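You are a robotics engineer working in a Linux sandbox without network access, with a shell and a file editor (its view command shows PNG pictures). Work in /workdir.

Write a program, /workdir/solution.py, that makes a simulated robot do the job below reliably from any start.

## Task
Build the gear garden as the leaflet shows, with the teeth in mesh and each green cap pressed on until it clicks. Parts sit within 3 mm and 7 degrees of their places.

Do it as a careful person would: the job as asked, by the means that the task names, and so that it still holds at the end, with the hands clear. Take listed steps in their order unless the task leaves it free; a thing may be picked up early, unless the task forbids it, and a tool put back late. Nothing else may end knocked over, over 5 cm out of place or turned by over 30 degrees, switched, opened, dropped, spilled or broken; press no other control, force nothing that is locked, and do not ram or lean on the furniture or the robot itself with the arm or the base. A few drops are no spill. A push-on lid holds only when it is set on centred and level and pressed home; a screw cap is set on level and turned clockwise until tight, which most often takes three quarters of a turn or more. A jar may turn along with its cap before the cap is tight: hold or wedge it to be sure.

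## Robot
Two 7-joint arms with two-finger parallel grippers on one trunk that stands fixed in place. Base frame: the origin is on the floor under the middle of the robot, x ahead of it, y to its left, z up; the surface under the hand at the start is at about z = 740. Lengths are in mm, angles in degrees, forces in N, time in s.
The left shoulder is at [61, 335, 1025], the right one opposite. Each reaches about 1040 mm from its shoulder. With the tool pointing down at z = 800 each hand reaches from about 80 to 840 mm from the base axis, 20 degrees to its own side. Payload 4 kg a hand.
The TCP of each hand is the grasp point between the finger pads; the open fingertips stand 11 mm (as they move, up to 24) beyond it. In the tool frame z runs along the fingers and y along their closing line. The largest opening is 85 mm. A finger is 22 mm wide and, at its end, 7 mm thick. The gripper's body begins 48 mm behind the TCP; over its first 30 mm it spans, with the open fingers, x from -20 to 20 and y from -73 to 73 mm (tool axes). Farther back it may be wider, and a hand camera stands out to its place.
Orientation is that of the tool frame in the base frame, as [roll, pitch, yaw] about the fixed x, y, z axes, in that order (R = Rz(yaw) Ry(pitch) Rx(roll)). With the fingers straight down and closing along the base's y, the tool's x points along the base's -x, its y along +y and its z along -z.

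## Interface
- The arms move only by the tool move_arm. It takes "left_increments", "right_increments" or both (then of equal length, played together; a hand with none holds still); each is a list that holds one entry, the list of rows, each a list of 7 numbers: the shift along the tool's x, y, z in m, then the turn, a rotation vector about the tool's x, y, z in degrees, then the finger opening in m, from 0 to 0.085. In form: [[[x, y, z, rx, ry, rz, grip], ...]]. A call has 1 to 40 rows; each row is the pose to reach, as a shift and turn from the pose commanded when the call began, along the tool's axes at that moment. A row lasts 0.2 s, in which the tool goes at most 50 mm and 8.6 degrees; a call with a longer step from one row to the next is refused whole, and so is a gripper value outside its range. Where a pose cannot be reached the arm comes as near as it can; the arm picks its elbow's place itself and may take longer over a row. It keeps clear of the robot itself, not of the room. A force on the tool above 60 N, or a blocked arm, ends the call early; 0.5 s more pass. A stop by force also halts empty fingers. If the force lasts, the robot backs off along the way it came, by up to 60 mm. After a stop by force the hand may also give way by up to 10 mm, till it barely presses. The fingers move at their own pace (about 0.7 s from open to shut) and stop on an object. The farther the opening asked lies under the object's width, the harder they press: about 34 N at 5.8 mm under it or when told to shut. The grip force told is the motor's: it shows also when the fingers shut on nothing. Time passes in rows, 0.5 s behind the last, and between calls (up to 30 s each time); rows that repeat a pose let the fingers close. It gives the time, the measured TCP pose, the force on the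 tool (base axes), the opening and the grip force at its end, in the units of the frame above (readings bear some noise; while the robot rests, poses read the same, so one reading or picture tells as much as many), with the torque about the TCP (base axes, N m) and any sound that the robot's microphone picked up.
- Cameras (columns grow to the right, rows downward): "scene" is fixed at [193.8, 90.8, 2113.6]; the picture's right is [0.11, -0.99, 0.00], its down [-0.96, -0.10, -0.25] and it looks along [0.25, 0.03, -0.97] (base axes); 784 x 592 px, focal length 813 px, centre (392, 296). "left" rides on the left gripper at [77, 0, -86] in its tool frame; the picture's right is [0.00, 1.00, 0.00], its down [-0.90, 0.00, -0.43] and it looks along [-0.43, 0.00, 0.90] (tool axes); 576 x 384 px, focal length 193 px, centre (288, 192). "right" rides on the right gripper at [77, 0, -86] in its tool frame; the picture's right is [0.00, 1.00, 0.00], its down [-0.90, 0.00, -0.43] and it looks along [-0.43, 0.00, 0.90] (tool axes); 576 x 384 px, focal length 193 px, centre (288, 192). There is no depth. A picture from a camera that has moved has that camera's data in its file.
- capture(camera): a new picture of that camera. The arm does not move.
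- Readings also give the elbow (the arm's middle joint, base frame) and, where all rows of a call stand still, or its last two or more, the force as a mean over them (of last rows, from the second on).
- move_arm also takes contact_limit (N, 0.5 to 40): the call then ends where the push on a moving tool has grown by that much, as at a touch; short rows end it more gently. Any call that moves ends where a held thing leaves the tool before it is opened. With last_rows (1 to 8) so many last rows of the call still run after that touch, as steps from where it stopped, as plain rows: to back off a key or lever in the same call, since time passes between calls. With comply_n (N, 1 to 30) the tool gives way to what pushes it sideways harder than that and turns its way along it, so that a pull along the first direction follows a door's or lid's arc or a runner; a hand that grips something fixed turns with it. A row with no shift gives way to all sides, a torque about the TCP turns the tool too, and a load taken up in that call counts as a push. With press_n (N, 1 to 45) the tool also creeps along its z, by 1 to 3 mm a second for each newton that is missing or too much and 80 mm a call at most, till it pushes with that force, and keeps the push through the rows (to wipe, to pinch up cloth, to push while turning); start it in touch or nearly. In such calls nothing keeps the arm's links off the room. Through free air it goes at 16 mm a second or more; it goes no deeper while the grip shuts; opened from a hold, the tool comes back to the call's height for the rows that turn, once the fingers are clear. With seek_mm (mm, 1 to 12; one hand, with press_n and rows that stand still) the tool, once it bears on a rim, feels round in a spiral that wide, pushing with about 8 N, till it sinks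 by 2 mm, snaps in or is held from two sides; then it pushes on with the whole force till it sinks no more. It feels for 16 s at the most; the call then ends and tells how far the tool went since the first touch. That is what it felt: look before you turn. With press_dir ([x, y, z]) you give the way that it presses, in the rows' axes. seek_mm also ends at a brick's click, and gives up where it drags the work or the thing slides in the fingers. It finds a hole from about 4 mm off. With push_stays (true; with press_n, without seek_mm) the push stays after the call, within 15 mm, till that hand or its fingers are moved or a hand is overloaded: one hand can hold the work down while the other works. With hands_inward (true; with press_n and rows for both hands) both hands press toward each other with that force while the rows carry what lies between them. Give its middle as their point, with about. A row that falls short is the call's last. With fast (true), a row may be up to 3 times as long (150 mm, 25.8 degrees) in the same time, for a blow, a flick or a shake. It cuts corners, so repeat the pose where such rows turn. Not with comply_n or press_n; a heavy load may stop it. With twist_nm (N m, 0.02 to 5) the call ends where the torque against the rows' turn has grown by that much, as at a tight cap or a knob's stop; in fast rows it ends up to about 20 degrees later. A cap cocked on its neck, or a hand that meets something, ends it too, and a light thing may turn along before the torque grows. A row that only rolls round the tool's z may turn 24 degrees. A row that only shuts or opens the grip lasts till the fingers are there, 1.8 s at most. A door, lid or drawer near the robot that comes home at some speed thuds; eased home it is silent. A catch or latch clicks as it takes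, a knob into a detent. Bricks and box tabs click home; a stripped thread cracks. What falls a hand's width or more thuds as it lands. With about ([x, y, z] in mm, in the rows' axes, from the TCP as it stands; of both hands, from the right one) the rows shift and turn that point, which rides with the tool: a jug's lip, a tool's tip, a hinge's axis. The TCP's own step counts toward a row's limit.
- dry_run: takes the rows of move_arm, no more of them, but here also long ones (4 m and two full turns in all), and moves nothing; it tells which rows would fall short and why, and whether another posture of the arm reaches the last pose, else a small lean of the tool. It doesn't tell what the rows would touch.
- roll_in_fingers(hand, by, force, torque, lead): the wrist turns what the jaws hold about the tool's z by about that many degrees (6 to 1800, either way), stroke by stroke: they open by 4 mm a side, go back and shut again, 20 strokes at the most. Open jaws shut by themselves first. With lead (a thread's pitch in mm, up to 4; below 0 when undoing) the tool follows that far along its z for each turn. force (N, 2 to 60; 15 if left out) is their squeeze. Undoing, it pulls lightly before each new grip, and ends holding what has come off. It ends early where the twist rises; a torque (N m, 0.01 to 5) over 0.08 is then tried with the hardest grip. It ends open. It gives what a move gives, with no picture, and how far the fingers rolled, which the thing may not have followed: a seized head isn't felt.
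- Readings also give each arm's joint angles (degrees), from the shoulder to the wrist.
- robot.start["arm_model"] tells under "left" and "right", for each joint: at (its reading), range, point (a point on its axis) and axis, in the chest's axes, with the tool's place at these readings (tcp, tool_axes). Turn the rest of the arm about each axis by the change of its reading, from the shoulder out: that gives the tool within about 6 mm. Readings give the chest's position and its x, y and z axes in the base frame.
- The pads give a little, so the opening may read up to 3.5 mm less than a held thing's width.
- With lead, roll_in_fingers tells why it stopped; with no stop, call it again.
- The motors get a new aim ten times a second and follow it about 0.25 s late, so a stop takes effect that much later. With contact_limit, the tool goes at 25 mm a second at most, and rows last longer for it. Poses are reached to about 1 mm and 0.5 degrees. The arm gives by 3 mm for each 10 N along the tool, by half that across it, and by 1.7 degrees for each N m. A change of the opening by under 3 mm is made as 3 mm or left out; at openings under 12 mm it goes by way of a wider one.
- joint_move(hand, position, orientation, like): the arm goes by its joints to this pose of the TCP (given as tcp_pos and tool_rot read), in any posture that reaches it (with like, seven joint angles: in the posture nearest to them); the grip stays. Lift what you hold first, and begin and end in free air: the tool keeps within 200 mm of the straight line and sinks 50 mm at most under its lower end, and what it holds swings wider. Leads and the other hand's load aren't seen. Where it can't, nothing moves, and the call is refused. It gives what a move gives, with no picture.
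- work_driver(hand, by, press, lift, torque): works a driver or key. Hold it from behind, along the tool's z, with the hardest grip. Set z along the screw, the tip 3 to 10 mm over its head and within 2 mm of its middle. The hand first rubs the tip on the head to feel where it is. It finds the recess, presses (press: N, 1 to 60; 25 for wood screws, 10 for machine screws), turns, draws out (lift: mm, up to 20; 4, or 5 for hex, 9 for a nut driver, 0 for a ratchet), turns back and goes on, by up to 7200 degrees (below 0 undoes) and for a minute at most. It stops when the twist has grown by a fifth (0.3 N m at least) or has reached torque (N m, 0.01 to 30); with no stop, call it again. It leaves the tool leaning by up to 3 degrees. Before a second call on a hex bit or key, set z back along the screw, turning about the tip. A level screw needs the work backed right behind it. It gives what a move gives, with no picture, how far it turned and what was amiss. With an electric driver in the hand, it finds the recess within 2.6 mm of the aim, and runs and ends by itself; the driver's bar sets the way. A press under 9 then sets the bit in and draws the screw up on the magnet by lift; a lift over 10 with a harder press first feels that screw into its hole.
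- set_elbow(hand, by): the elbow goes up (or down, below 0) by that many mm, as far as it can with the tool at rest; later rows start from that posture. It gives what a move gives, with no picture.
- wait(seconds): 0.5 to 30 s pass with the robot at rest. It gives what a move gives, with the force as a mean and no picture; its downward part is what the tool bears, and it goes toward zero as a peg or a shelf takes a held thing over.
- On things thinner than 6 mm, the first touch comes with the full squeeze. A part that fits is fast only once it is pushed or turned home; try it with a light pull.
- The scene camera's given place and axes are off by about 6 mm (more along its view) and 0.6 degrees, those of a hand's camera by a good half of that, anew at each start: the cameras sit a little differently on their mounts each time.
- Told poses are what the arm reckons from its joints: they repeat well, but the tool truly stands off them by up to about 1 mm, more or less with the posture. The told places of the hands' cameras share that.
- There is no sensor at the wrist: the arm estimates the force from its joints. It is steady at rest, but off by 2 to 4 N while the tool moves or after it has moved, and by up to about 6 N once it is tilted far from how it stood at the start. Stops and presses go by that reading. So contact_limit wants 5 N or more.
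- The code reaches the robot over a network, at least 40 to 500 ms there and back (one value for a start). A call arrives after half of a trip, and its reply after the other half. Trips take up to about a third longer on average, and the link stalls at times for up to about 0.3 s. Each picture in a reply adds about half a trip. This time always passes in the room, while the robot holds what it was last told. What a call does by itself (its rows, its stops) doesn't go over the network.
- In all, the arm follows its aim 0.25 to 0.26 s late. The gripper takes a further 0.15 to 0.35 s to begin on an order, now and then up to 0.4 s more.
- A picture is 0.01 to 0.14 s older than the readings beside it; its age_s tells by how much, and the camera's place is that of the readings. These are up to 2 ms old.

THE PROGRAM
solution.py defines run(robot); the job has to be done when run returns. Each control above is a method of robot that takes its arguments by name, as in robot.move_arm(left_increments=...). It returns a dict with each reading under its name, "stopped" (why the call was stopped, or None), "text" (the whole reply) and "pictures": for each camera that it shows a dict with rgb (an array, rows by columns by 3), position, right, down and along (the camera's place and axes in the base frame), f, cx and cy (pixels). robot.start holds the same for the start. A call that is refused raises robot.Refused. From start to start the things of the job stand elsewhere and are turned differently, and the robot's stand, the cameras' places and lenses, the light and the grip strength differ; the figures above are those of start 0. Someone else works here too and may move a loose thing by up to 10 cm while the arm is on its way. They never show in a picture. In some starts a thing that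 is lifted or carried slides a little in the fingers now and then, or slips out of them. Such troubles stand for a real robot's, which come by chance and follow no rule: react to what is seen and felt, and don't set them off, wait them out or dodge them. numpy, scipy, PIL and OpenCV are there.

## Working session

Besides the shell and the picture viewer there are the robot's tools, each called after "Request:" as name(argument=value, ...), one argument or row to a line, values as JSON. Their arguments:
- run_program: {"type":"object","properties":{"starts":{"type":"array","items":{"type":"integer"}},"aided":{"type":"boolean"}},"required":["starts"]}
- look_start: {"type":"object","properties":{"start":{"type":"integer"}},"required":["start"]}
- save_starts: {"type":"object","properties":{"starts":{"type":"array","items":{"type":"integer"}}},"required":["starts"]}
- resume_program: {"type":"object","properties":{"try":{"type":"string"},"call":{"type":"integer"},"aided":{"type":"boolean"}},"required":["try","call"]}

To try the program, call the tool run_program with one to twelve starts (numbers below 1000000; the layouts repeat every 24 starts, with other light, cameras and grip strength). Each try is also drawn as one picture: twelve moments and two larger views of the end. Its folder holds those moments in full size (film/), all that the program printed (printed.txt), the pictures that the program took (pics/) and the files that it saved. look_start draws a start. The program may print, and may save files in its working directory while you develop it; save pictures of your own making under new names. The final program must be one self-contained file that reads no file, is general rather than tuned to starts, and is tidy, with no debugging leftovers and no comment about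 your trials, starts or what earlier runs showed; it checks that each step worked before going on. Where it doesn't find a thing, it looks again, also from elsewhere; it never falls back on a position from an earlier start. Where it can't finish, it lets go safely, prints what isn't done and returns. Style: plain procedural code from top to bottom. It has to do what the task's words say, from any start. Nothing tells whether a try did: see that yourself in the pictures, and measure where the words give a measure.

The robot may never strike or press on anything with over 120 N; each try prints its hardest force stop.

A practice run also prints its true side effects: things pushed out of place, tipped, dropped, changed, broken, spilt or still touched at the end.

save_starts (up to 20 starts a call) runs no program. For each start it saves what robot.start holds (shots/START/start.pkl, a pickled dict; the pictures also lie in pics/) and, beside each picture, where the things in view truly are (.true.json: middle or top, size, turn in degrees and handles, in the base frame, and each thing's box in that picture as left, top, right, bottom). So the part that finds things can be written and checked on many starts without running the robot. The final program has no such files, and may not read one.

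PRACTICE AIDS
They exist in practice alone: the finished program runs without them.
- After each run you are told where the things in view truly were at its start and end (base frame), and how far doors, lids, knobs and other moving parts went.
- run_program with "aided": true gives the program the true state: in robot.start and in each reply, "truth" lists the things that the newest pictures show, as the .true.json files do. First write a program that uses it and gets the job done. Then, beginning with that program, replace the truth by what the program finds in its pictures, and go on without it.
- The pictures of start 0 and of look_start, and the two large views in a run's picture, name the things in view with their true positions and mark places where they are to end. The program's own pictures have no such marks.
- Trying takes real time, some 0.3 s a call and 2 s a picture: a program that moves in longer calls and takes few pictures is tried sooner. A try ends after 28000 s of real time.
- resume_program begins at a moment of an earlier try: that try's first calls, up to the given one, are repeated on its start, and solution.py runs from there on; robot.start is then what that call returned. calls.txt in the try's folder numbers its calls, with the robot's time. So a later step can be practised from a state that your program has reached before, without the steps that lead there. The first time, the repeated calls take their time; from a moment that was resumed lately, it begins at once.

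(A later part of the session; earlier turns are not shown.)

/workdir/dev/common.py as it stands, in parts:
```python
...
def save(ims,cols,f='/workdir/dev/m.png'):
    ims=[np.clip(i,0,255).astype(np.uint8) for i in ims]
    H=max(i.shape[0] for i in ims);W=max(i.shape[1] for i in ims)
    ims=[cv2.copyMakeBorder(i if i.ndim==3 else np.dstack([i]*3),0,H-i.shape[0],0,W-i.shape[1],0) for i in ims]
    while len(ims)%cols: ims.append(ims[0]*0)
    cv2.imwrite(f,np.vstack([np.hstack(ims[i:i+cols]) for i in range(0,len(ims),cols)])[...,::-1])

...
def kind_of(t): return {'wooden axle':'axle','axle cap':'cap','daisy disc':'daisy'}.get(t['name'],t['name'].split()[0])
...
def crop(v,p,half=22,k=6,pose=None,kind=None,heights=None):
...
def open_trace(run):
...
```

Request:
run_program(
  starts=[128,120,121,123,124,125,127,129],
  aided=true,
)

```text
start 128: the program ran to its end; ended at 1252 s after 954 calls; force stops 0; side effects: none; picture: runs/034_start128/film.png
truly, at the start (base frame, mm): wooden axle middle [450.0, -48.0, 765.0], turned 74.0 degrees; red gear middle [629.0, 491.0, 770.0], turned 176.0 degrees; wooden axle middle [523.0, -97.0, 781.0], turned -90.0 degrees; yellow gear middle [764.0, 374.0, 761.0], turned -32.0 degrees; wooden axle middle [436.0, -177.0, 765.0], turned -91.0 degrees; blue gear middle [452.0, 396.0, 754.0], turned -7.0 degrees; wooden axle middle [621.0, -97.0, 774.0], turned 176.0 degrees; orange gear middle [424.0, 209.0, 752.0], turned 56.0 degrees; wooden axle middle [754.0, 145.0, 774.0], turned -13.0 degrees; purple gear middle [765.0, 524.0, 761.0], turned -153.0 degrees; wooden axle middle [547.0, -181.0, 774.0], turned 51.0 degrees; pink gear middle [431.0, 505.0, 752.0], turned 127.0 degrees; daisy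 disc middle [763.0, -95.0, 765.0], turned -90.0 degrees; axle cap middle [491.0, -6.0, 757.0], turned -153.0 degrees; axle cap middle [749.0, -154.0, 757.0], turned 124.0 degrees; axle cap middle [628.0, -12.0, 757.0], turned -77.0 degrees
truly, at the end (base frame, mm): red gear middle [585.0, 268.0, 796.0], turned -136.0 degrees; yellow gear middle [624.0, 236.0, 787.0], turned 172.0 degrees; blue gear middle [608.0, 193.0, 783.0], turned -177.0 degrees; orange gear middle [638.0, 157.0, 787.0], turned 132.0 degrees; purple gear middle [616.0, 111.0, 787.0], turned 155.0 degrees; pink gear middle [590.0, 62.0, 787.0], turned -176.0 degrees; daisy disc middle [609.0, 193.0, 795.0], turned -40.0 degrees; axle cap middle [624.0, 236.0, 809.0], turned -146.0 degrees; axle cap middle [616.0, 111.0, 809.0], turned 144.0 degrees; axle cap middle [608.0, 193.0, 809.0], turned -73.0 degrees; axle cap middle [638.0, 157.0, 809.0], turned -154.0 degrees; axle cap middle [590.0, 62.0, 809.0], turned -22.0 degrees; axle cap middle [585.0, 268.0, 809.0], turned 116.0 degrees; yellow t-shirt middle [570.0, -475.0, 762.0], its own corners (two of the hem, then the upper outer ends) [[520.0, -498.0, 743.0], [574.0, -469.0, 742.0], [603.0, -537.0, 741.0], [526.0, -360.0, 741.0]], the middle of its top edge [615.0, -440.0, 742.0], 22% lying open; towel middle [534.0, 690.0, 764.0], its own corners [[489.0, 815.0, 741.0], [589.0, 708.0, 741.0], [419.0, 608.0, 745.0], [560.0, 799.0, 767.0]], 16% lying open; axle holder middle [548.0, -97.0, 759.0], turned -90.0 degrees
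The gear garden is built.

start 120: the program ran to its end; ended at 1169 s after 1123 calls; force stops 0; side effects: none; picture: runs/034_start120/film.png
truly, at the start (base frame, mm): wooden axle middle [415.0, -84.0, 748.0], turned 11.0 degrees; red gear middle [631.0, 475.0, 770.0], turned -90.0 degrees; wooden axle middle [441.0, -70.0, 748.0], turned 175.0 degrees; yellow gear middle [638.0, 364.0, 761.0], turned 35.0 degrees; wooden axle middle [525.0, -5.0, 774.0], turned 16.0 degrees; blue gear middle [464.0, 420.0, 756.0], turned 54.0 degrees; wooden axle middle [704.0, -128.0, 774.0], turned -110.0 degrees; orange gear middle [366.0, 160.0, 752.0], turned -141.0 degrees; wooden axle middle [485.0, -193.0, 774.0], turned 83.0 degrees; purple gear middle [763.0, 398.0, 761.0], turned 103.0 degrees; wooden axle middle [628.0, -105.0, 757.0], turned 54.0 degrees; pink gear middle [773.0, 232.0, 761.0], turned -117.0 degrees; daisy disc middle [763.0, -95.0, 765.0], turned -90.0 degrees; axle cap middle [713.0, 37.0, 757.0], turned -146.0 degrees; axle cap middle [690.0, -59.0, 757.0], turned -36.0 degrees; axle cap middle [750.0, 53.0, 757.0], turned -85.0 degrees
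truly, at the end (base frame, mm): red gear middle [585.0, 268.0, 796.0], turned -99.0 degrees; yellow gear middle [624.0, 236.0, 787.0], turned -18.0 degrees; blue gear middle [608.0, 192.0, 783.0], turned -93.0 degrees; orange gear middle [638.0, 157.0, 787.0], turned -63.0 degrees; purple gear middle [616.0, 111.0, 787.0], turned 45.0 degrees; pink gear middle [590.0, 62.0, 787.0], turned -116.0 degrees; daisy disc middle [608.0, 192.0, 795.0], turned -43.0 degrees; axle cap middle [608.0, 192.0, 809.0], turned -137.0 degrees; axle cap middle [616.0, 111.0, 809.0], turned -20.0 degrees; axle cap middle [624.0, 236.0, 809.0], turned -82.0 degrees; axle cap middle [590.0, 62.0, 809.0], turned -20.0 degrees; axle cap middle [585.0, 268.0, 809.0], turned 50.0 degrees; axle cap middle [638.0, 157.0, 809.0], turned -20.0 degrees; yellow t-shirt middle [570.0, -475.0, 762.0], its own corners (two of the hem, then the upper outer ends) [[520.0, -498.0, 743.0], [574.0, -469.0, 742.0], [603.0, -537.0, 741.0], [526.0, -360.0, 741.0]], the middle of its top edge [615.0, -440.0, 742.0], 22% lying open; towel middle [534.0, 690.0, 764.0], its own corners [[489.0, 815.0, 741.0], [589.0, 708.0, 741.0], [419.0, 608.0, 745.0], [560.0, 799.0, 767.0]], 16% lying open; axle holder middle [548.0, -97.0, 759.0], turned -90.0 degrees
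Setback: the left hand did not get a firm hold of the pink gear
Setback: the pink gear would not go on its seat
The gear garden is built.

start 121: the program ran to its end; ended at 1276 s after 1068 calls; force stops 0; side effects: none; picture: runs/034_start121/film.png
truly, at the start (base frame, mm): wooden axle middle [488.0, -67.0, 774.0], turned -13.0 degrees; red gear middle [631.0, 475.0, 770.0], turned -90.0 degrees; wooden axle middle [449.0, -81.0, 765.0], turned -161.0 degrees; yellow gear middle [515.0, 391.0, 761.0], turned -157.0 degrees; wooden axle middle [666.0, -260.0, 748.0], turned 46.0 degrees; blue gear middle [413.0, 429.0, 748.0], turned -1.0 degrees; wooden axle middle [749.0, 51.0, 774.0], turned 144.0 degrees; orange gear middle [404.0, 332.0, 752.0], turned 18.0 degrees; wooden axle middle [459.0, -136.0, 765.0], turned -134.0 degrees; purple gear middle [776.0, 464.0, 761.0], turned 7.0 degrees; wooden axle middle [770.0, -189.0, 774.0], turned -28.0 degrees; pink gear middle [738.0, 380.0, 761.0], turned -168.0 degrees; daisy disc middle [763.0, -95.0, 765.0], turned -90.0 degrees; axle cap middle [773.0, 220.0, 757.0], turned -10.0 degrees; axle cap middle [610.0, -193.0, 757.0], turned 60.0 degrees; axle cap middle [747.0, 96.0, 757.0], turned -80.0 degrees
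truly, at the end (base frame, mm): red gear middle [585.0, 268.0, 796.0], turned -114.0 degrees; yellow gear middle [624.0, 235.0, 787.0], turned 95.0 degrees; blue gear middle [608.0, 193.0, 783.0], turned 69.0 degrees; orange gear middle [638.0, 157.0, 787.0], turned -131.0 degrees; purple gear middle [616.0, 111.0, 787.0], turned -30.0 degrees; pink gear middle [590.0, 61.0, 787.0], turned -173.0 degrees; daisy disc middle [608.0, 192.0, 795.0], turned -40.0 degrees; axle cap middle [585.0, 268.0, 809.0], turned -76.0 degrees; axle cap middle [590.0, 62.0, 809.0], turned 22.0 degrees; axle cap middle [624.0, 235.0, 809.0], turned -77.0 degrees; axle cap middle [638.0, 157.0, 809.0], turned -3.0 degrees; axle cap middle [608.0, 192.0, 809.0], turned -6.0 degrees; axle cap middle [616.0, 111.0, 809.0], turned -148.0 degrees; yellow t-shirt middle [570.0, -475.0, 762.0], its own corners (two of the hem, then the upper outer ends) [[519.0, -498.0, 743.0], [574.0, -469.0, 742.0], [602.0, -537.0, 741.0], [526.0, -360.0, 741.0]], the middle of its top edge [615.0, -440.0, 742.0], 22% lying open; towel middle [534.0, 690.0, 764.0], its own corners [[489.0, 815.0, 741.0], [590.0, 708.0, 741.0], [419.0, 608.0, 745.0], [560.0, 799.0, 767.0]], 16% lying open; axle holder middle [548.0, -97.0, 759.0], turned -90.0 degrees
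Setback: the right hand has lost its load
The gear garden is built.

start 123: the program ran to its end; ended at 1186 s after 1024 calls; force stops 0; side effects: none; picture: runs/034_start123/film.png
truly, at the start (base frame, mm): wooden axle middle [523.0, -52.0, 781.0], turned -90.0 degrees; red gear middle [474.0, 481.0, 770.0], turned -104.0 degrees; wooden axle middle [423.0, -93.0, 765.0], turned 25.0 degrees; yellow gear middle [752.0, 138.0, 761.0], turned -93.0 degrees; wooden axle middle [580.0, -252.0, 748.0], turned 17.0 degrees; blue gear middle [775.0, 362.0, 757.0], turned -35.0 degrees; wooden axle middle [434.0, -161.0, 765.0], turned 148.0 degrees; orange gear middle [449.0, 267.0, 757.0], turned -108.0 degrees; wooden axle middle [450.0, -19.0, 765.0], turned -77.0 degrees; purple gear middle [731.0, 516.0, 761.0], turned 34.0 degrees; wooden axle middle [711.0, -191.0, 774.0], turned -159.0 degrees; pink gear middle [640.0, 439.0, 761.0], turned 6.0 degrees; daisy disc middle [763.0, -95.0, 765.0], turned -90.0 degrees; axle cap middle [618.0, -153.0, 757.0], turned 85.0 degrees; axle cap middle [766.0, -209.0, 750.0], turned 4.0 degrees; axle cap middle [754.0, -11.0, 757.0], turned -171.0 degrees
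truly, at the end (base frame, mm): red gear middle [585.0, 268.0, 796.0], turned -87.0 degrees; yellow gear middle [624.0, 236.0, 787.0], turned -173.0 degrees; blue gear middle [608.0, 192.0, 783.0], turned -6.0 degrees; orange gear middle [637.0, 157.0, 787.0], turned -37.0 degrees; purple gear middle [616.0, 110.0, 787.0], turned -2.0 degrees; pink gear middle [589.0, 62.0, 787.0], turned 12.0 degrees; daisy disc middle [608.0, 192.0, 795.0], turned -30.0 degrees; axle cap middle [616.0, 111.0, 809.0], turned 105.0 degrees; axle cap middle [637.0, 157.0, 809.0], turned -149.0 degrees; axle cap middle [608.0, 192.0, 809.0], turned -157.0 degrees; axle cap middle [585.0, 268.0, 809.0], turned -110.0 degrees; axle cap middle [624.0, 235.0, 809.0], turned 9.0 degrees; axle cap middle [589.0, 61.0, 809.0], turned -83.0 degrees; yellow t-shirt middle [570.0, -475.0, 762.0], its own corners (two of the hem, then the upper outer ends) [[519.0, -498.0, 743.0], [574.0, -469.0, 742.0], [602.0, -537.0, 741.0], [526.0, -360.0, 741.0]], the middle of its top edge [615.0, -440.0, 742.0], 22% lying open; towel middle [534.0, 690.0, 764.0], its own corners [[489.0, 815.0, 741.0], [590.0, 708.0, 741.0], [419.0, 608.0, 745.0], [560.0, 799.0, 767.0]], 16% lying open; axle holder middle [548.0, -97.0, 759.0], turned -90.0 degrees
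The gear garden is built.

start 124: the program ran to its end; ended at 4910 s after 5132 calls; force stops 0; side effects: none; picture: runs/034_start124/film.png
truly, at the start (base frame, mm): wooden axle middle [522.0, -3.0, 763.0], turned 108.0 degrees; red gear middle [631.0, 475.0, 770.0], turned -90.0 degrees; wooden axle middle [472.0, -72.0, 774.0], turned 149.0 degrees; yellow gear middle [755.0, 109.0, 761.0], turned 61.0 degrees; wooden axle middle [763.0, 25.0, 774.0], turned 151.0 degrees; blue gear middle [509.0, 473.0, 757.0], turned -8.0 degrees; wooden axle middle [709.0, 244.0, 774.0], turned 77.0 degrees; orange gear middle [561.0, 359.0, 761.0], turned 95.0 degrees; wooden axle middle [579.0, -244.0, 748.0], turned -167.0 degrees; purple gear middle [771.0, 495.0, 761.0], turned -82.0 degrees; wooden axle middle [702.0, -112.0, 774.0], turned -5.0 degrees; pink gear middle [755.0, 337.0, 761.0], turned 152.0 degrees; daisy disc middle [763.0, -95.0, 765.0], turned -90.0 degrees; axle cap middle [649.0, -176.0, 757.0], turned -155.0 degrees; axle cap middle [480.0, -193.0, 757.0], turned -97.0 degrees; axle cap middle [656.0, -79.0, 757.0], turned -51.0 degrees
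truly, at the end (base frame, mm): wooden axle middle [585.0, 268.0, 783.0], turned 126.0 degrees; red gear middle [631.0, 475.0, 770.0], turned -90.0 degrees; wooden axle middle [624.0, 235.0, 783.0], turned 155.0 degrees; yellow gear middle [755.0, 109.0, 761.0], turned 61.0 degrees; wooden axle middle [638.0, 157.0, 783.0], turned 100.0 degrees; blue gear middle [509.0, 473.0, 757.0], turned -8.0 degrees; wooden axle middle [616.0, 111.0, 783.0], turned 123.0 degrees; orange gear middle [561.0, 359.0, 761.0], turned 95.0 degrees; wooden axle middle [528.0, -301.0, 749.0], turned -179.0 degrees; purple gear middle [771.0, 495.0, 761.0], turned -82.0 degrees; wooden axle middle [590.0, 62.0, 783.0], turned 3.0 degrees; pink gear middle [755.0, 337.0, 761.0], turned 152.0 degrees; daisy disc middle [763.0, -95.0, 765.0], turned -90.0 degrees; axle cap middle [649.0, -176.0, 757.0], turned -155.0 degrees; axle cap middle [480.0, -193.0, 757.0], turned -97.0 degrees; axle cap middle [656.0, -79.0, 757.0], turned -51.0 degrees
Setback: the right hand was stopped: stopped in row 9 (right hand): the held thing left the tool; the commanded pose is now the measured one
Setback: no way was found to fetch the axle
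Setback: no way was found to fetch the axle
Setback: no way was found to fetch the axle
Setback: no way was found to fetch the axle
Setback: no way was found to fetch the axle
Setback: no way was found to fetch the axle
Setback: no way was found to fetch the axle
Setback: no way was found to fetch the axle
Setback: no way was found to fetch the axle
Setback: no way was found to fetch the axle
Setback: no way was found to fetch the axle
Setback: no way was found to fetch the axle
Not done: axle (1 not in place), blue gear (1 not in place), yellow gear (1 not in place), red gear (1 not in place), orange gear (1 not in place), purple gear (1 not in place), pink gear (1 not in place), daisy (1 not in place), cap (6 not in place)

start 125: the program ran to its end; ended at 2418 s after 3024 calls; force stops 0; side effects: none; picture: runs/034_start125/film.png
truly, at the start (base frame, mm): wooden axle middle [471.0, -65.0, 774.0], turned -32.0 degrees; red gear middle [547.0, 505.0, 770.0], turned -117.0 degrees; wooden axle middle [523.0, -97.0, 781.0], turned -90.0 degrees; yellow gear middle [716.0, 409.0, 761.0], turned 164.0 degrees; wooden axle middle [670.0, -256.0, 748.0], turned 9.0 degrees; blue gear middle [414.0, 394.0, 748.0], turned -101.0 degrees; wooden axle middle [457.0, -159.0, 765.0], turned 86.0 degrees; orange gear middle [457.0, 272.0, 758.0], turned -21.0 degrees; wooden axle middle [448.0, -6.0, 765.0], turned 70.0 degrees; purple gear middle [730.0, 538.0, 759.0], turned -156.0 degrees; wooden axle middle [741.0, 45.0, 774.0], turned 102.0 degrees; pink gear middle [765.0, 316.0, 761.0], turned -42.0 degrees; daisy disc middle [763.0, -95.0, 765.0], turned -90.0 degrees; axle cap middle [628.0, -74.0, 757.0], turned -1.0 degrees;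 axle cap middle [746.0, -170.0, 757.0], turned 61.0 degrees; axle cap middle [651.0, -153.0, 757.0], turned 21.0 degrees
truly, at the end (base frame, mm): wooden axle middle [585.0, 268.0, 783.0], turned -30.0 degrees; red gear middle [585.0, 268.0, 796.0], turned -108.0 degrees; wooden axle middle [638.0, 158.0, 783.0], turned -96.0 degrees; yellow gear middle [624.0, 236.0, 787.0], turned 38.0 degrees; wooden axle middle [590.0, 61.0, 783.0], turned 45.0 degrees; blue gear middle [608.0, 193.0, 783.0], turned 112.0 degrees; wooden axle middle [624.0, 236.0, 783.0], turned 85.0 degrees; orange gear middle [638.0, 157.0, 787.0], turned 41.0 degrees; wooden axle middle [616.0, 111.0, 783.0], turned 28.0 degrees; purple gear middle [616.0, 110.0, 787.0], turned 126.0 degrees; wooden axle middle [608.0, 192.0, 783.0], turned 150.0 degrees; pink gear middle [580.0, 63.0, 810.0], turned -76.0 degrees; daisy disc middle [763.0, -95.0, 765.0], turned -90.0 degrees; axle cap middle [628.0, -74.0, 757.0], turned -1.0 degrees; axle cap middle [746.0, -170.0, 757.0], turned 61.0 degrees; axle cap middle [651.0, -153.0, 757.0], turned 21.0 degrees
Setback: the left hand did not get a firm hold of the pink gear
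Setback: the pink gear is not on its seat
Setback: no way was found to fetch the pink gear
Setback: no way was found to fetch the pink gear
Setback: no way was found to fetch the pink gear
Setback: no way was found to fetch the pink gear
Setback: no way was found to fetch the pink gear
Setback: no way was found to fetch the pink gear
Setback: no way was found to fetch the pink gear
Setback: no way was found to fetch the pink gear
Setback: no way was found to fetch the pink gear
Setback: no way was found to fetch the pink gear
Not done: pink gear (1 not in place), daisy (1 not in place), cap (6 not in place)

start 127: the program ran to its end; ended at 1089 s after 967 calls; force stops 0; side effects: none; picture: runs/034_start127/film.png
truly, at the start (base frame, mm): wooden axle middle [523.0, -52.0, 781.0], turned -90.0 degrees; red gear middle [763.0, 342.0, 770.0], turned -48.0 degrees; wooden axle middle [483.0, -98.0, 774.0], turned 54.0 degrees; yellow gear middle [715.0, 157.0, 761.0], turned -91.0 degrees; wooden axle middle [431.0, -161.0, 765.0], turned -30.0 degrees; blue gear middle [452.0, 457.0, 754.0], turned -97.0 degrees; wooden axle middle [551.0, -14.0, 774.0], turned -66.0 degrees; orange gear middle [375.0, 345.0, 752.0], turned 178.0 degrees; wooden axle middle [430.0, -6.0, 765.0], turned 94.0 degrees; purple gear middle [766.0, 491.0, 761.0], turned 149.0 degrees; wooden axle middle [742.0, -5.0, 774.0], turned -122.0 degrees; pink gear middle [570.0, 422.0, 761.0], turned -13.0 degrees; daisy disc middle [763.0, -95.0, 765.0], turned -90.0 degrees; axle cap middle [689.0, -107.0, 757.0], turned 19.0 degrees; axle cap middle [473.0, -15.0, 757.0], turned -85.0 degrees; axle cap middle [615.0, -210.0, 750.0], turned 6.0 degrees
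truly, at the end (base frame, mm): red gear middle [585.0, 268.0, 796.0], turned -52.0 degrees; yellow gear middle [624.0, 236.0, 787.0], turned 179.0 degrees; blue gear middle [608.0, 192.0, 783.0], turned 72.0 degrees; orange gear middle [638.0, 158.0, 787.0], turned -1.0 degrees; purple gear middle [616.0, 111.0, 787.0], turned 123.0 degrees; pink gear middle [590.0, 61.0, 787.0], turned -30.0 degrees; daisy disc middle [608.0, 193.0, 795.0], turned -30.0 degrees; axle cap middle [638.0, 157.0, 809.0], turned 13.0 degrees; axle cap middle [608.0, 192.0, 809.0], turned -87.0 degrees; axle cap middle [624.0, 236.0, 809.0], turned 5.0 degrees; axle cap middle [585.0, 268.0, 809.0], turned 58.0 degrees; axle cap middle [590.0, 61.0, 809.0], turned 36.0 degrees; axle cap middle [616.0, 111.0, 809.0], turned 91.0 degrees; yellow t-shirt middle [570.0, -475.0, 762.0], its own corners (two of the hem, then the upper outer ends) [[520.0, -498.0, 743.0], [574.0, -469.0, 742.0], [603.0, -537.0, 741.0], [526.0, -360.0, 741.0]], the middle of its top edge [615.0, -440.0, 742.0], 22% lying open; towel middle [534.0, 690.0, 764.0], its own corners [[489.0, 815.0, 741.0], [589.0, 708.0, 741.0], [419.0, 608.0, 745.0], [560.0, 799.0, 767.0]], 16% lying open; axle holder middle [548.0, -97.0, 759.0], turned -90.0 degrees
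Setback: the yellow gear is not where it was
The gear garden is built.

start 129: the program ran to its end; ended at 1072 s after 1025 calls; force stops 0; side effects: none; picture: runs/034_start129/film.png
truly, at the start (base frame, mm): wooden axle middle [454.0, 27.0, 753.0], turned 160.0 degrees; red gear middle [497.0, 605.0, 770.0], turned 106.0 degrees; wooden axle middle [446.0, 43.0, 765.0], turned -58.0 degrees; yellow gear middle [756.0, 466.0, 761.0], turned 156.0 degrees; wooden axle middle [628.0, 83.0, 757.0], turned -104.0 degrees; blue gear middle [623.0, 483.0, 757.0], turned 143.0 degrees; wooden axle middle [755.0, 59.0, 774.0], turned 134.0 degrees; orange gear middle [453.0, 349.0, 757.0], turned -67.0 degrees; wooden axle middle [519.0, 87.0, 774.0], turned -77.0 degrees; purple gear middle [691.0, 607.0, 761.0], turned -168.0 degrees; wooden axle middle [650.0, 73.0, 774.0], turned 103.0 degrees; pink gear middle [769.0, 314.0, 761.0], turned 123.0 degrees; daisy disc middle [763.0, 5.0, 765.0], turned -90.0 degrees; axle cap middle [778.0, -84.0, 757.0], turned -35.0 degrees; axle cap middle [621.0, -40.0, 757.0], turned -36.0 degrees; axle cap middle [725.0, 215.0, 757.0], turned 37.0 degrees
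truly, at the end (base frame, mm): red gear middle [585.0, 369.0, 796.0], turned 118.0 degrees; yellow gear middle [624.0, 336.0, 787.0], turned 105.0 degrees; blue gear middle [608.0, 293.0, 783.0], turned 167.0 degrees; orange gear middle [638.0, 258.0, 787.0], turned 15.0 degrees; purple gear middle [616.0, 212.0, 787.0], turned 144.0 degrees; pink gear middle [590.0, 162.0, 787.0], turned 163.0 degrees; daisy disc middle [609.0, 292.0, 795.0], turned -130.0 degrees; axle cap middle [624.0, 336.0, 809.0], turned -61.0 degrees; axle cap middle [638.0, 258.0, 809.0], turned -39.0 degrees; axle cap middle [585.0, 368.0, 809.0], turned 1.0 degrees; axle cap middle [608.0, 292.0, 809.0], turned -9.0 degrees; axle cap middle [590.0, 162.0, 809.0], turned 13.0 degrees; axle cap middle [617.0, 211.0, 809.0], turned -166.0 degrees; yellow t-shirt middle [570.0, -375.0, 762.0], its own corners (two of the hem, then the upper outer ends) [[520.0, -398.0, 743.0], [574.0, -369.0, 742.0], [602.0, -437.0, 741.0], [526.0, -260.0, 741.0]], the middle of its top edge [615.0, -340.0, 742.0], 22% lying open; towel middle [533.0, 790.0, 764.0], its own corners [[489.0, 915.0, 741.0], [589.0, 808.0, 741.0], [419.0, 708.0, 745.0], [560.0, 899.0, 767.0]], 16% lying open; garden panel middle [593.0, 265.0, 760.0], turned -90.0 degrees
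The gear garden is built.
```

```bash
cd /workdir/runs && grep -n "TROUBLE" 034_start124/log.txt | head -5; awk 'NR>=20 && NR<=110' 034_start124/log.txt | cut -c1-220
```

```text
29:  193  433 TROUBLE in move the right hand was stopped: stopped in row 9 (right hand): the held thing left the tool; the commanded pose is now the measured one
118: 1681 2379 TROUBLE in checked_plan no way was found to fetch the axle
121: 1855 2605 TROUBLE in checked_plan no way was found to fetch the axle
124: 2048 2853 TROUBLE in checked_plan no way was found to fetch the axle
132: 2269 3117 TROUBLE in checked_plan no way was found to fetch the axle
  138  357   found 0.70 axle [ 702.6 -111.7  774.6] t0 h-173 err [0.6 0.3 0.6] t0
  138  357   found 0.61 axle [472.6 -71.8 774.9] t0 h147 err [0.6 0.2 0.9] t0
  138  357   found 0.45 axle [ 580.  -243.6  749.4] t100 h-82 err [1.  0.4 1.4] t99
  138  357 find_parts 24 views, to #41 missing {}
  174  404    refit #43 True 0.55 axle [ 580.9 -244.   750.1] t100 h-81 err [1.9 0.  2.1] t99
  174  404 find_parts 2 views, to #43 missing {}
  174  413 PLAN axle right cost 4.1 pick [ 582.3 -253.   770.3] lean 10v side -81 open 21.8 | place [ 389.6 -219.4  769.3] lean 10v side -0 None  w 11.8
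  189  425    grip 0.0 -> 11.6 30.2
  193  433    send right {} [ 441.8 -228.2  858.1] F [-2.8 -1.7 -1. ] gap 0.0 stopped in row 9 (right hand): the held thing left the tool; the commanded pose is now the measured one ['heard: thud']
  193  433 TROUBLE in move the right hand was stopped: stopped in row 9 (right hand): the held thing left the tool; the commanded pose is now the measured one
  193  433    forget axle [ 434.6 -225.3  837.4] t98 h-22 None
  210  472 find_parts 5 views, to #49 missing {'axle': 1}
  300  639 find_parts 24 views, to #77 missing {'axle': 1}
  409  794 find_parts 24 views, to #103 missing {'axle': 1}
  484  884 inspected
  491  896    refit #121 True 0.71 axle [522.7  -2.5 763.1] t63 h88 err [0.7 0.5 0.1] t64
  491  905 find_parts 2 views, to #121 missing {'axle': 1}
  491  916 PLAN axle left cost 3.7 pick [523.2   9.7 785.1] lean 28^ side -92 open 21.8 | place [590.1 255.5 804.5] lean 35v side -70 0  w 11.8
  510  929    grip 0.0 -> 11.6 29.9
  515  938    in hand #123 11.6 axle [560.1 338.2 853.4] t1 h87 err [ 0.1  1.2 -0.6] t1 | moved [0.3 0.  0.4] [-0.   0.8  0.7] 
  515  938    seat 0 offset [ 0.1 -0.2  0. ]
  523  955    lower short 0.0 xy [-0.2  0.4] F [0.4 1.  3.1]
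  530  965    refit #126 True 0.71 axle [585.4 268.5 783.5] t0 h-45 err [0.4 0.5 0.5] t0
  530  968 find_parts 2 views, to #126 missing {'axle': 1}
  543  986    refit #128 True 0.79 axle [ 703.  -111.3  775.6] t0 h-127 err [1.  0.7 1.6] t0
  543  992 find_parts 2 views, to #128 missing {'axle': 1}
  543 1000 PLAN axle right cost 1.0 pick [ 703.  -111.3  794.6] lean 0v side 13 open 21.8 | place [590.5  61.9 802.6] lean 0v side 10 5  w 11.8
  559 1011    grip 0.0 -> 11.6 29.4
  563 1020    in hand #130 11.6 axle [514.8  34.1 854.3] t1 h3 err [0.8 0.1 1.3] t0 | moved [0.2 0.  0.3] [-0.  -1.1 -0. ] 
  563 1020    seat 5 offset [0.2 0.2 0. ]
  572 1037    lower short 0.4 xy [ 0.2 -0.2] F [-0.6 -0.2  1.4]
  579 1049    refit #133 True 0.72 axle [590.5  61.9 782.6] t0 h140 err [ 0.5 -0.1 -0.4] t0
  579 1056 find_parts 2 views, to #133 missing {'axle': 1}
  596 1075    refit #135 True 0.62 axle [472.8 -71.3 774.1] t0 h-40 err [0.8 0.7 0.1] t0
  596 1081 find_parts 2 views, to #135 missing {'axle': 1}
  596 1085 PLAN axle left cost 0.7 pick [472.8 -71.3 793.1] lean 0v side -10 open 21.8 | place [624.2 235.8 802.6] lean 0v side -10 1  w 11.8
  611 1092    grip 0.0 -> 11.6 30.0
  616 1100    in hand #137 11.6 axle [546.9 249.  852. ] t2 h-12 err [ 1.9 -0.   2. ] t0 | moved [1.3 0.  1.5] [ 0.  -2.1  0.1] 
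  616 1100    seat 1 offset [ 0.2 -0.   0. ]
  619 1104    in hand #138 11.6 axle [625.4 235.4 853.5] t0 h164 err [ 1.4 -0.6  2.5] t2 | moved [0. 0. 0.] [0. 0. 0.] AGAIN
  626 1114    lower short 2.0 xy [ 0.8 -0.5] F [-1.6 -0.5  5.4]
  632 1121    refit #140 True 0.71 axle [624.1 235.5 782.7] t0 h-109 err [ 0.1  0.5 -0.3] t0
  632 1124   found 0.66 axle [705.6 246.5 788.8] t7 h150
  632 1124 find_parts 2 views, to #140 missing {}
  640 1132    refit #142 True 0.78 axle [763.5  25.3 775.2] t0 h81 err [0.5 0.3 1.2] t0
  640 1132 find_parts 2 views, to #142 missing {}
  640 1132 PLAN axle left cost 2.2 pick [757.6  27.4 796.2] lean 15^ side -19 open 21.8 | place [635.9 163.3 804.6] lean 15^ side -70 3  w 11.8
  649 1138    grip 0.0 -> 11.6 29.4
  654 1144    in hand #144 11.6 axle [610.4 204.5 853.8] t2 h-63 err [ 0.4  0.5 -0.2] t0 | moved [-0.6 -0.  -0.1] [-0.  -2.  -0.1] 
  654 1144    seat 3 offset [-0.1 -0.2  0. ]
  661 1152    lower short 12.3 xy [ 0.1 -0.2] F [-0.8 -0.6  0.8]
  664 1155    lower short 12.6 xy [ 0.  -0.1] F [-0.6 -0.2 -0.7]
  667 1159    lower short -0.0 xy [-0.1  0.1] F [-1.  -0.1  0.6]
  674 1166    refit #147 True 0.67 axle [638.  157.6 782.4] t0 h-154 err [-0.   0.6 -0.6] t0
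  674 1166 find_parts 2 views, to #147 missing {}
  688 1183    refit #149 False 0.66 axle [705.6 246.5 788.8] t7 h150
  688 1183    forget axle [705.6 246.5 788.8] t7 h150 None
  688 1187 find_parts 2 views, to #149 missing {'axle': 1}
  707 1217 find_parts 5 views, to #154 missing {'axle': 1}
  802 1334 find_parts 24 views, to #182 missing {'axle': 1}
  911 1462   found 0.37 axle [639.6 148.8 795.7] t8 h-86
  911 1462 find_parts 24 views, to #210 missing {}
  941 1483    refit #212 False 0.37 axle [639.6 148.8 795.7] t8 h-86
  941 1483    forget axle [639.6 148.8 795.7] t8 h-86 None
  941 1486   found 0.62 axle [706.4 240.1 788.4] t5 h-133
  941 1486 find_parts 2 views, to #212 missing {}
  952 1499    refit #214 False 0.62 axle [706.4 240.1 788.4] t5 h-133
  952 1499    forget axle [706.4 240.1 788.4] t5 h-133 None
  952 1501 find_parts 2 views, to #214 missing {'axle': 1}
  968 1524 find_parts 5 views, to #219 missing {'axle': 1}
 1050 1628 find_parts 24 views, to #245 missing {'axle': 1}
 1156 1756 find_parts 24 views, to #271 missing {'axle': 1}
 1200 1795    refit #277 True 0.78 axle [709.3 244.7 774.6] t0 h53 err [0.3 0.7 0.6] t0
 1200 1798   found 0.36 axle [594.  268.8 793.7] t8 h6 err [ 9.   0.8 10.7] t0
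 1200 1798 find_parts 2 views, to #277 missing {}
 1200 1801 PLAN axle left cost 0.9 pick [709.3 244.7 793.5] lean 0v side -7 open 21.8 | place [616.7 111.2 802.6] lean 0v side 40 4  w 11.8
 1212 1810    grip 0.0 -> 11.9 29.8
 1217 1816    in hand #279 11.9 axle [554.5  59.4 853.7] t1 h60 err [ 0.5 -0.6  0.7] t0 | moved [0.  0.  0.1] [-0.  -0.7 -0. ] 
 1217 1816    seat 4 offset [-0.2  0.   0. ]
 1226 1826    lower short -0.2 xy [ 0.2 -0.4] F [-2.   2.1  1.1]
 1233 1834    refit #282 True 0.72 axle [616.9 110.8 783.4] t0 h88 err [ 0.9 -0.2  0.4] t0
 1233 1834 find_parts 2 views, to #282 missing {}
 1240 1842    refit #284 False 0.36 axle [594.  268.8 793.7] t8 h6 err [ 9.   0.8 10.7] t0
 1240 1842    forget axle [594.  268.8 793.7] t8 h6 err [ 9.   0.8 10.7] t0 None
 1240 1846 find_parts 2 views, to #284 missing {'axle': 1}
 1254 1866   found 0.40 axle [595.4  72.2 796.6] t12 h70
 1254 1866 find_parts 5 views, to #289 missing {}
 1265 1875    refit #291 False 0.40 axle [595.4  72.2 796.6] t12 h70
 1265 1875    forget axle [595.4  72.2 796.6] t12 h70 None
 1265 1880 find_parts 2 views, to #291 missing {'axle': 1}
 1346 1978 find_parts 24 views, to #315 missing {'axle': 1}
```

```bash
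cd /workdir/runs && n=$(grep -n "pink" 034_start125/log.txt | sed -n 2p | cut -d: -f1); sed -n "$n,+60p" 034_start125/log.txt | cut -c1-220; echo; grep -n pink 034_start120/log.txt | head -3;  n=$(grep -n "pink" 034_start120/log.txt | sed -n 2p | cut -d: -f1); sed -n "$n,+75p" 034_start120/log.txt | cut -c1-220
```

```text
  625 1123    refit #125 True 0.59 pink [764.8 316.2 762.3] t0 h30 err [-0.2  0.2  1.3] t0 yaw -0.0
  625 1123 find_parts 2 views, to #125 missing {}
  625 1124 PLAN pink left cost 3.8 pick [743.7 292.8 777.1] lean 0v side 48 open 31.0 | place [560.8  50.6 803.2] lean 0v side 21 5  w 21.0
  635 1132    grip 15.0 -> 18.4 13.7
  637 1134 TROUBLE in pick_up the left hand did not get a firm hold of the pink gear
  648 1144    refit #128 True 0.60 pink [765.2 316.3 761.9] t0 h30 err [0.2 0.3 0.9] t0 yaw -0.1
  648 1144 find_parts 2 views, to #128 missing {}
  648 1145 PLAN pink left cost 5.3 pick [732.3 309.4 777.5] lean 5^ side 12 open 31.0 | place [557.9  70.6 804. ] lean 5^ side -15 5  w 21.0
  658 1153    grip 15.0 -> 20.7 25.7
  662 1162    in hand #130 20.7 pink [545.5  74.1 840.9] t0 h3 err [0.5 0.1 0.9] t0 yaw -0.3 | moved [ 0.2 -0.3  0. ] [ 0.  0. -0.] 
  662 1162    seat 5 offset [-0.2 -0.5 -0. ]
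  668 1172    lower short 22.5 xy [ 0.8 -0.4] F [ 0.2 -1.1  1.2]
  670 1177    lower short 20.2 xy [-0.1  0.1] F [-2.5 -0.7  0.9]
  674 1187    lower short 5.2 xy [-1.3  0.7] F [ 0.4 -0.4  3.1]
  677 1196    lower short 4.0 xy [ 0.2 -0.5] F [-1.9 -2.8  0.3]
  685 1208    refit #133 False 0.60 pink [588.8  61.2 793.6] t0 h7
  685 1208    forget pink [588.8  61.2 793.6] t0 h7 None
  685 1208 find_parts 2 views, to #133 missing {'pink': 1}
  708 1235    refit #145 False 0.74 axle [590.3  61.7 784.4] t0 h0 err [0.3 0.7 1.4] t0
  714 1241    refit #147 True 0.31 axle [589.7  61.6 781.6] t0 h-152 err [-0.3  0.6 -1.4] t0
  714 1241 inspected
  714 1241 TROUBLE in bring the pink gear is not on its seat
  737 1262 find_parts 5 views, to #152 missing {'pink': 1}
  804 1330 find_parts 24 views, to #176 missing {'pink': 1}
  878 1404 find_parts 24 views, to #200 missing {'pink': 1}
  950 1473 find_parts 24 views, to #224 missing {'pink': 1}
 1022 1542 find_parts 24 views, to #248 missing {'pink': 1}
 1022 1542 TROUBLE in checked_plan no way was found to fetch the pink gear
 1095 1614 find_parts 24 views, to #272 missing {'pink': 1}
 1167 1688 find_parts 24 views, to #296 missing {'pink': 1}
 1167 1688 TROUBLE in checked_plan no way was found to fetch the pink gear
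 1243 1764 find_parts 24 views, to #320 missing {'pink': 1}
 1316 1842 find_parts 24 views, to #344 missing {'pink': 1}
 1316 1842 TROUBLE in checked_plan no way was found to fetch the pink gear
 1391 1918 find_parts 24 views, to #368 missing {'pink': 1}
 1462 1989 find_parts 24 views, to #392 missing {'pink': 1}
 1530 2060 find_parts 24 views, to #416 missing {'pink': 1}
 1530 2060 TROUBLE in checked_plan no way was found to fetch the pink gear
 1606 2137 find_parts 24 views, to #440 missing {'pink': 1}
 1676 2212 find_parts 24 views, to #464 missing {'pink': 1}
 1676 2212 TROUBLE in checked_plan no way was found to fetch the pink gear
 1752 2292 find_parts 24 views, to #488 missing {'pink': 1}
 1824 2371 find_parts 24 views, to #512 missing {'pink': 1}
 1824 2371 TROUBLE in checked_plan no way was found to fetch the pink gear
 1898 2455 find_parts 24 views, to #536 missing {'pink': 1}
 1968 2533 find_parts 24 views, to #560 missing {'pink': 1}
 1968 2533 TROUBLE in checked_plan no way was found to fetch the pink gear
 2045 2619 find_parts 24 views, to #584 missing {'pink': 1}
 2115 2698 find_parts 24 views, to #608 missing {'pink': 1}
 2115 2698 TROUBLE in checked_plan no way was found to fetch the pink gear
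 2192 2781 find_parts 24 views, to #632 missing {'pink': 1}
 2263 2863 find_parts 24 views, to #656 missing {'pink': 1}
 2263 2863 TROUBLE in checked_plan no way was found to fetch the pink gear
 2340 2940 find_parts 24 views, to #680 missing {'pink': 1}
 2408 3014 find_parts 24 views, to #704 missing {'pink': 1}
 2408 3014 TROUBLE in checked_plan no way was found to fetch the pink gear
 2418 3020 end

9:  132  264   found 0.47 pink [773.3 232.2 761.4] t0 h27 err [0.3 0.2 0.4] t0 yaw 0.2
140:  649 1078    refit #129 True 0.45 pink [773.2 232.4 762.1] t0 h27 err [0.2 0.4 1.1] t0 yaw 0.1
142:  649 1079 PLAN pink left cost 3.1 pick [743.3 247.6 777.7] lean 5^ side -27 open 31.0 | place [560.2  76.  802.9] lean 5^ side -25 5  w 21.0
  649 1078    refit #129 True 0.45 pink [773.2 232.4 762.1] t0 h27 err [0.2 0.4 1.1] t0 yaw 0.1
  649 1078 find_parts 2 views, to #129 missing {}
  649 1079 PLAN pink left cost 3.1 pick [743.3 247.6 777.7] lean 5^ side -27 open 31.0 | place [560.2  76.  802.9] lean 5^ side -25 5  w 21.0
  659 1091    grip 15.0 -> 18.2 10.8
  660 1094 TROUBLE in pick_up the left hand did not get a firm hold of the pink gear
  672 1105    refit #132 True 0.45 pink [773.4 232.4 760.7] t4 h27 err [ 0.4  0.4 -0.3] t0 yaw 0.2
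  672 1105 find_parts 2 views, to #132 missing {}
  672 1105 PLAN pink left cost 6.2 pick [750.5 209.5 778.8] lean 1^ side 45 open 31.0 | place [560.2  76.  802.9] lean 5^ side -25 5  w 21.0
  682 1113    grip 15.0 -> 20.8 20.4
  686 1120    in hand #134 20.8 pink [548.   82.1 840.4] t4 h-44 err [ 0.   0.1 -0.6] t5 yaw -0.7 | moved [-0.   0.3  0.2] [-0.   3.9  0.3] 
  686 1120    seat 5 offset [-0.2  0.4 -0. ]
  694 1133    lower short 14.6 xy [-0.4  0.4] F [1.  0.4 1. ]
  696 1141    lower short 16.0 xy [-0.1 -0.6] F [0.4 2.2 1.7]
  698 1149    lower short 16.0 xy [-0.3 -0.1] F [0.5 1.5 1.6]
  701 1157    lower short 15.7 xy [-0.5 -0.2] F [1.4 1.  2. ]
  704 1166    lower short 15.6 xy [-0.2 -0. ] F [-0.3 -0.2  0.4]
  708 1174    lower short 16.8 xy [ 0.7 -0. ] F [-0.4 -0.7  1.2]
  711 1185    lower short 15.3 xy [-0.1  0.6] F [-0.4 -0.8  3.2]
  714 1191    in hand #136 20.8 pink [547.   82.3 839.6] t0 h-44 err [ 1.   0.3 -3.4] t7 yaw -0.6 | moved [0. 0. 0.] [0. 0. 0.] 
  714 1191    seat 5 offset [ 0.3  0.4 -0. ]
  715 1194    in hand #137 20.8 pink [590.9  61.7 839.7] t0 h-44 err [ 0.9 -0.3 -3.3] t7 yaw -0.6 | moved [0. 0. 0.] [0. 0. 0.] AGAIN
  720 1204    lower short 15.4 xy [-1.1  0.6] F [-0.6  1.6  2. ]
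  722 1212    lower short 16.2 xy [-0.1 -0.5] F [0.8 1.7 2.6]
  724 1221    lower short 16.0 xy [-0.2 -0.5] F [-0.6  1.8  1.4]
  727 1230    lower short 16.1 xy [0.1 0.3] F [ 0.5 -0.2  2.4]
  730 1240    lower short 14.7 xy [-1.   0.1] F [-0.7  0.9  1.2]
  733 1248    lower short 16.1 xy [ 0.7 -0.3] F [-1.2  0.9  1.6]
  737 1259    lower short 15.7 xy [0.1 0.7] F [-1.1  1.5  2.5]
  737 1259 TROUBLE in put_on_seat the pink gear would not go on its seat
  749 1275    lower short 0.4 xy [ 0.1 -0.4] F [0.4 0.4 1.3]
  779 1308 inspected
  784 1313    refit #151 True 0.43 pink [774.6 232.  760. ] t0 h27 err [ 0.6  0.  -1. ] t0 yaw 0.2
  784 1313 find_parts 2 views, to #151 missing {}
  784 1313 PLAN pink left cost 8.3 pick [739.6 226.4 776.3] lean 10^ side 9 open 31.0 | place [555.6  55.3 803.6] lean 10^ side 10 5  w 21.0
  793 1322    grip 15.0 -> 20.5 18.6
  798 1329    in hand #153 20.5 pink [546.3  54.  840.3] t1 h29 err [ 0.3  0.  -1.7] t0 yaw -1.2 | moved [-0.3 -0.1  0.6] [ 0.1  0.4 -0.5] 
  798 1329    seat 5 offset [-0.5 -0.1 -0. ]
  805 1340    lower short 0.1 xy [0.1 0.5] F [ 0.6  0.6 -0.1]
  811 1347    refit #156 True 0.43 pink [590.1  61.8 786.6] t0 h29 err [ 1.1 -0.2 -0.4] t0 yaw -0.2
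  811 1347 find_parts 2 views, to #156 missing {}
  821 1355    refit #158 True 0.88 daisy [763.6 -94.8 765.4] t0 h0 err [0.6 0.2 0.4] t0 yaw 0.1
  821 1355 find_parts 2 views, to #158 missing {}
  821 1355 PLAN daisy right cost 9.0 pick [759.7 -96.4 787.6] lean 15^ side 23 open 50.8 | place [608.  188.1 817.5] lean 15^ side 83 2  w 40.8
  830 1363    grip 37.5 -> 40.9 18.6
  834 1369    in hand #160 40.9 daisy [592.  139.5 832.7] t0 h50 err [1.  0.5 0.7] t0 yaw 0.3 | moved [0.1 0.  0.1] [ 0.   0.1 -0.2] 
  834 1369    seat 2 offset [ 0.8  0.1 -0. ]
  840 1377    lower short 0.2 xy [-0.1 -0.1] F [-2.6  0.8 -0.7]
  846 1384    refit #163 True 0.81 daisy [609.5 191.9 796.1] t0 h50 err [ 0.5 -0.1  1.1] t0 yaw -0.0
  846 1384 find_parts 2 views, to #163 missing {}
  857 1398    refit #165 True 0.66 cap [453.2 -13.3 749.1] t90 h176
  857 1398 find_parts 2 views, to #165 missing {}
  866 1407    refit #167 True 0.73 cap [453.5 -13.7 749.1] t90 h176
  866 1407 find_parts 2 views, to #167 missing {}
  866 1409 PLAN cap right cost 9.9 pick [438.8 -12.6 768.2] lean 25v side 176 open 30.0 | place [426.4 116.2 770.4] lean 49^ side 140 None  w 20.0
  876 1418    grip 0.0 -> 19.5 27.5
  889 1435    lower short -0.1 xy [-0.2  0.4] F [-3.1  2.8  3.7]
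  900 1444    refit #170 True 0.80 cap [ 707.5 -183.7  758. ] t0 h111
  900 1444 find_parts 2 views, to #170 missing {}
  900 1446 PLAN cap right cost 1.5 pick [ 707.5 -183.7  777.3] lean 0v side 11 open 30.0 | place [590.6  61.6 829.6] lean 0v side 20 5  w 20.0
  910 1453    grip 0.0 -> 20.1 27.8
  915 1459    in hand #172 20.1 cap [515.   33.7 836.9] t1 h14 | moved [-0.4 -0.   0.7] [ 0.  -0.8  0. ] 
  915 1459    seat 5 offset [-0.5  0.4 -0. ]
  920 1469    lower short -0.1 xy [-0.2 -0.7] F [-1.9  1.2 -0.8]
  926 1476    refit #175 True 0.78 cap [590.4  61.8 809.9] t0 h149
  926 1476 find_parts 2 views, to #175 missing {}
  930 1480    refit #177 True 0.70 cap [690.7 -58.8 758.2] t0 h134 err [0.7 0.2 1.2] t0
  930 1480 find_parts 2 views, to #177 missing {}
  930 1481 PLAN cap right cost 2.3 pick [688.7 -59.6 778.3] lean 5^ side 24 open 30.0 | place [615.1 109.6 830.4] lean 5^ side 40 4  w 20.0
  940 1487    grip 0.0 -> 19.5 27.4
  944 1493    in hand #179 19.5 cap [572.   73.8 836.1] t1 h27 err [1.  0.8 0.1] t0 | moved [-0.1 -0.   0.8] [ 0.  -1.1  0.1] 
  944 1493    seat 4 offset [-0.1  0.  -0. ]
  949 1500    lower short -0.3 xy [0.3 0.3] F [-0.9  1.1  0.8]
  955 1508    refit #182 True 0.85 cap [616.9 111.2 810.2] t0 h-137 err [0.9 0.2 0.2] t0
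  955 1508 find_parts 2 views, to #182 missing {}
  960 1514    refit #184 True 0.63 cap [757.5   9.2 757.7] t0 h138
  960 1514 find_parts 2 views, to #184 missing {}
```

```bash
cd /workdir/dev && rm -f m.png && cat > t81.py <<'E'
from common import *
V=open_trace('034_start125')
for n in range(128,134):
    print(n,V[n]['by'],[(t['centre'],t['tilt'],t['yaw']) for t in V[n]['truth'] if kind_of(t)=='pink'])
ims=[crop(V[n],np.array([585,62,805.]),55,4) for n in (131,132,133,144,145,147)]
save(ims,3)
E
timeout 200 python t81.py
```

```text
128 view_from [([765.0, 316.0, 761.0], 0, -42.0)]
129 pick_up [([765.0, 316.0, 761.0], 0, -42.0)]
130 check_load [([545.0, 74.0, 840.0], 0, -69.0)]
131 check_load [([590.0, 61.0, 840.0], 0, -69.0)]
132 view_from [([580.0, 63.0, 810.0], 50, -76.0)]
133 view_from [([580.0, 63.0, 810.0], 50, -76.0)]
```

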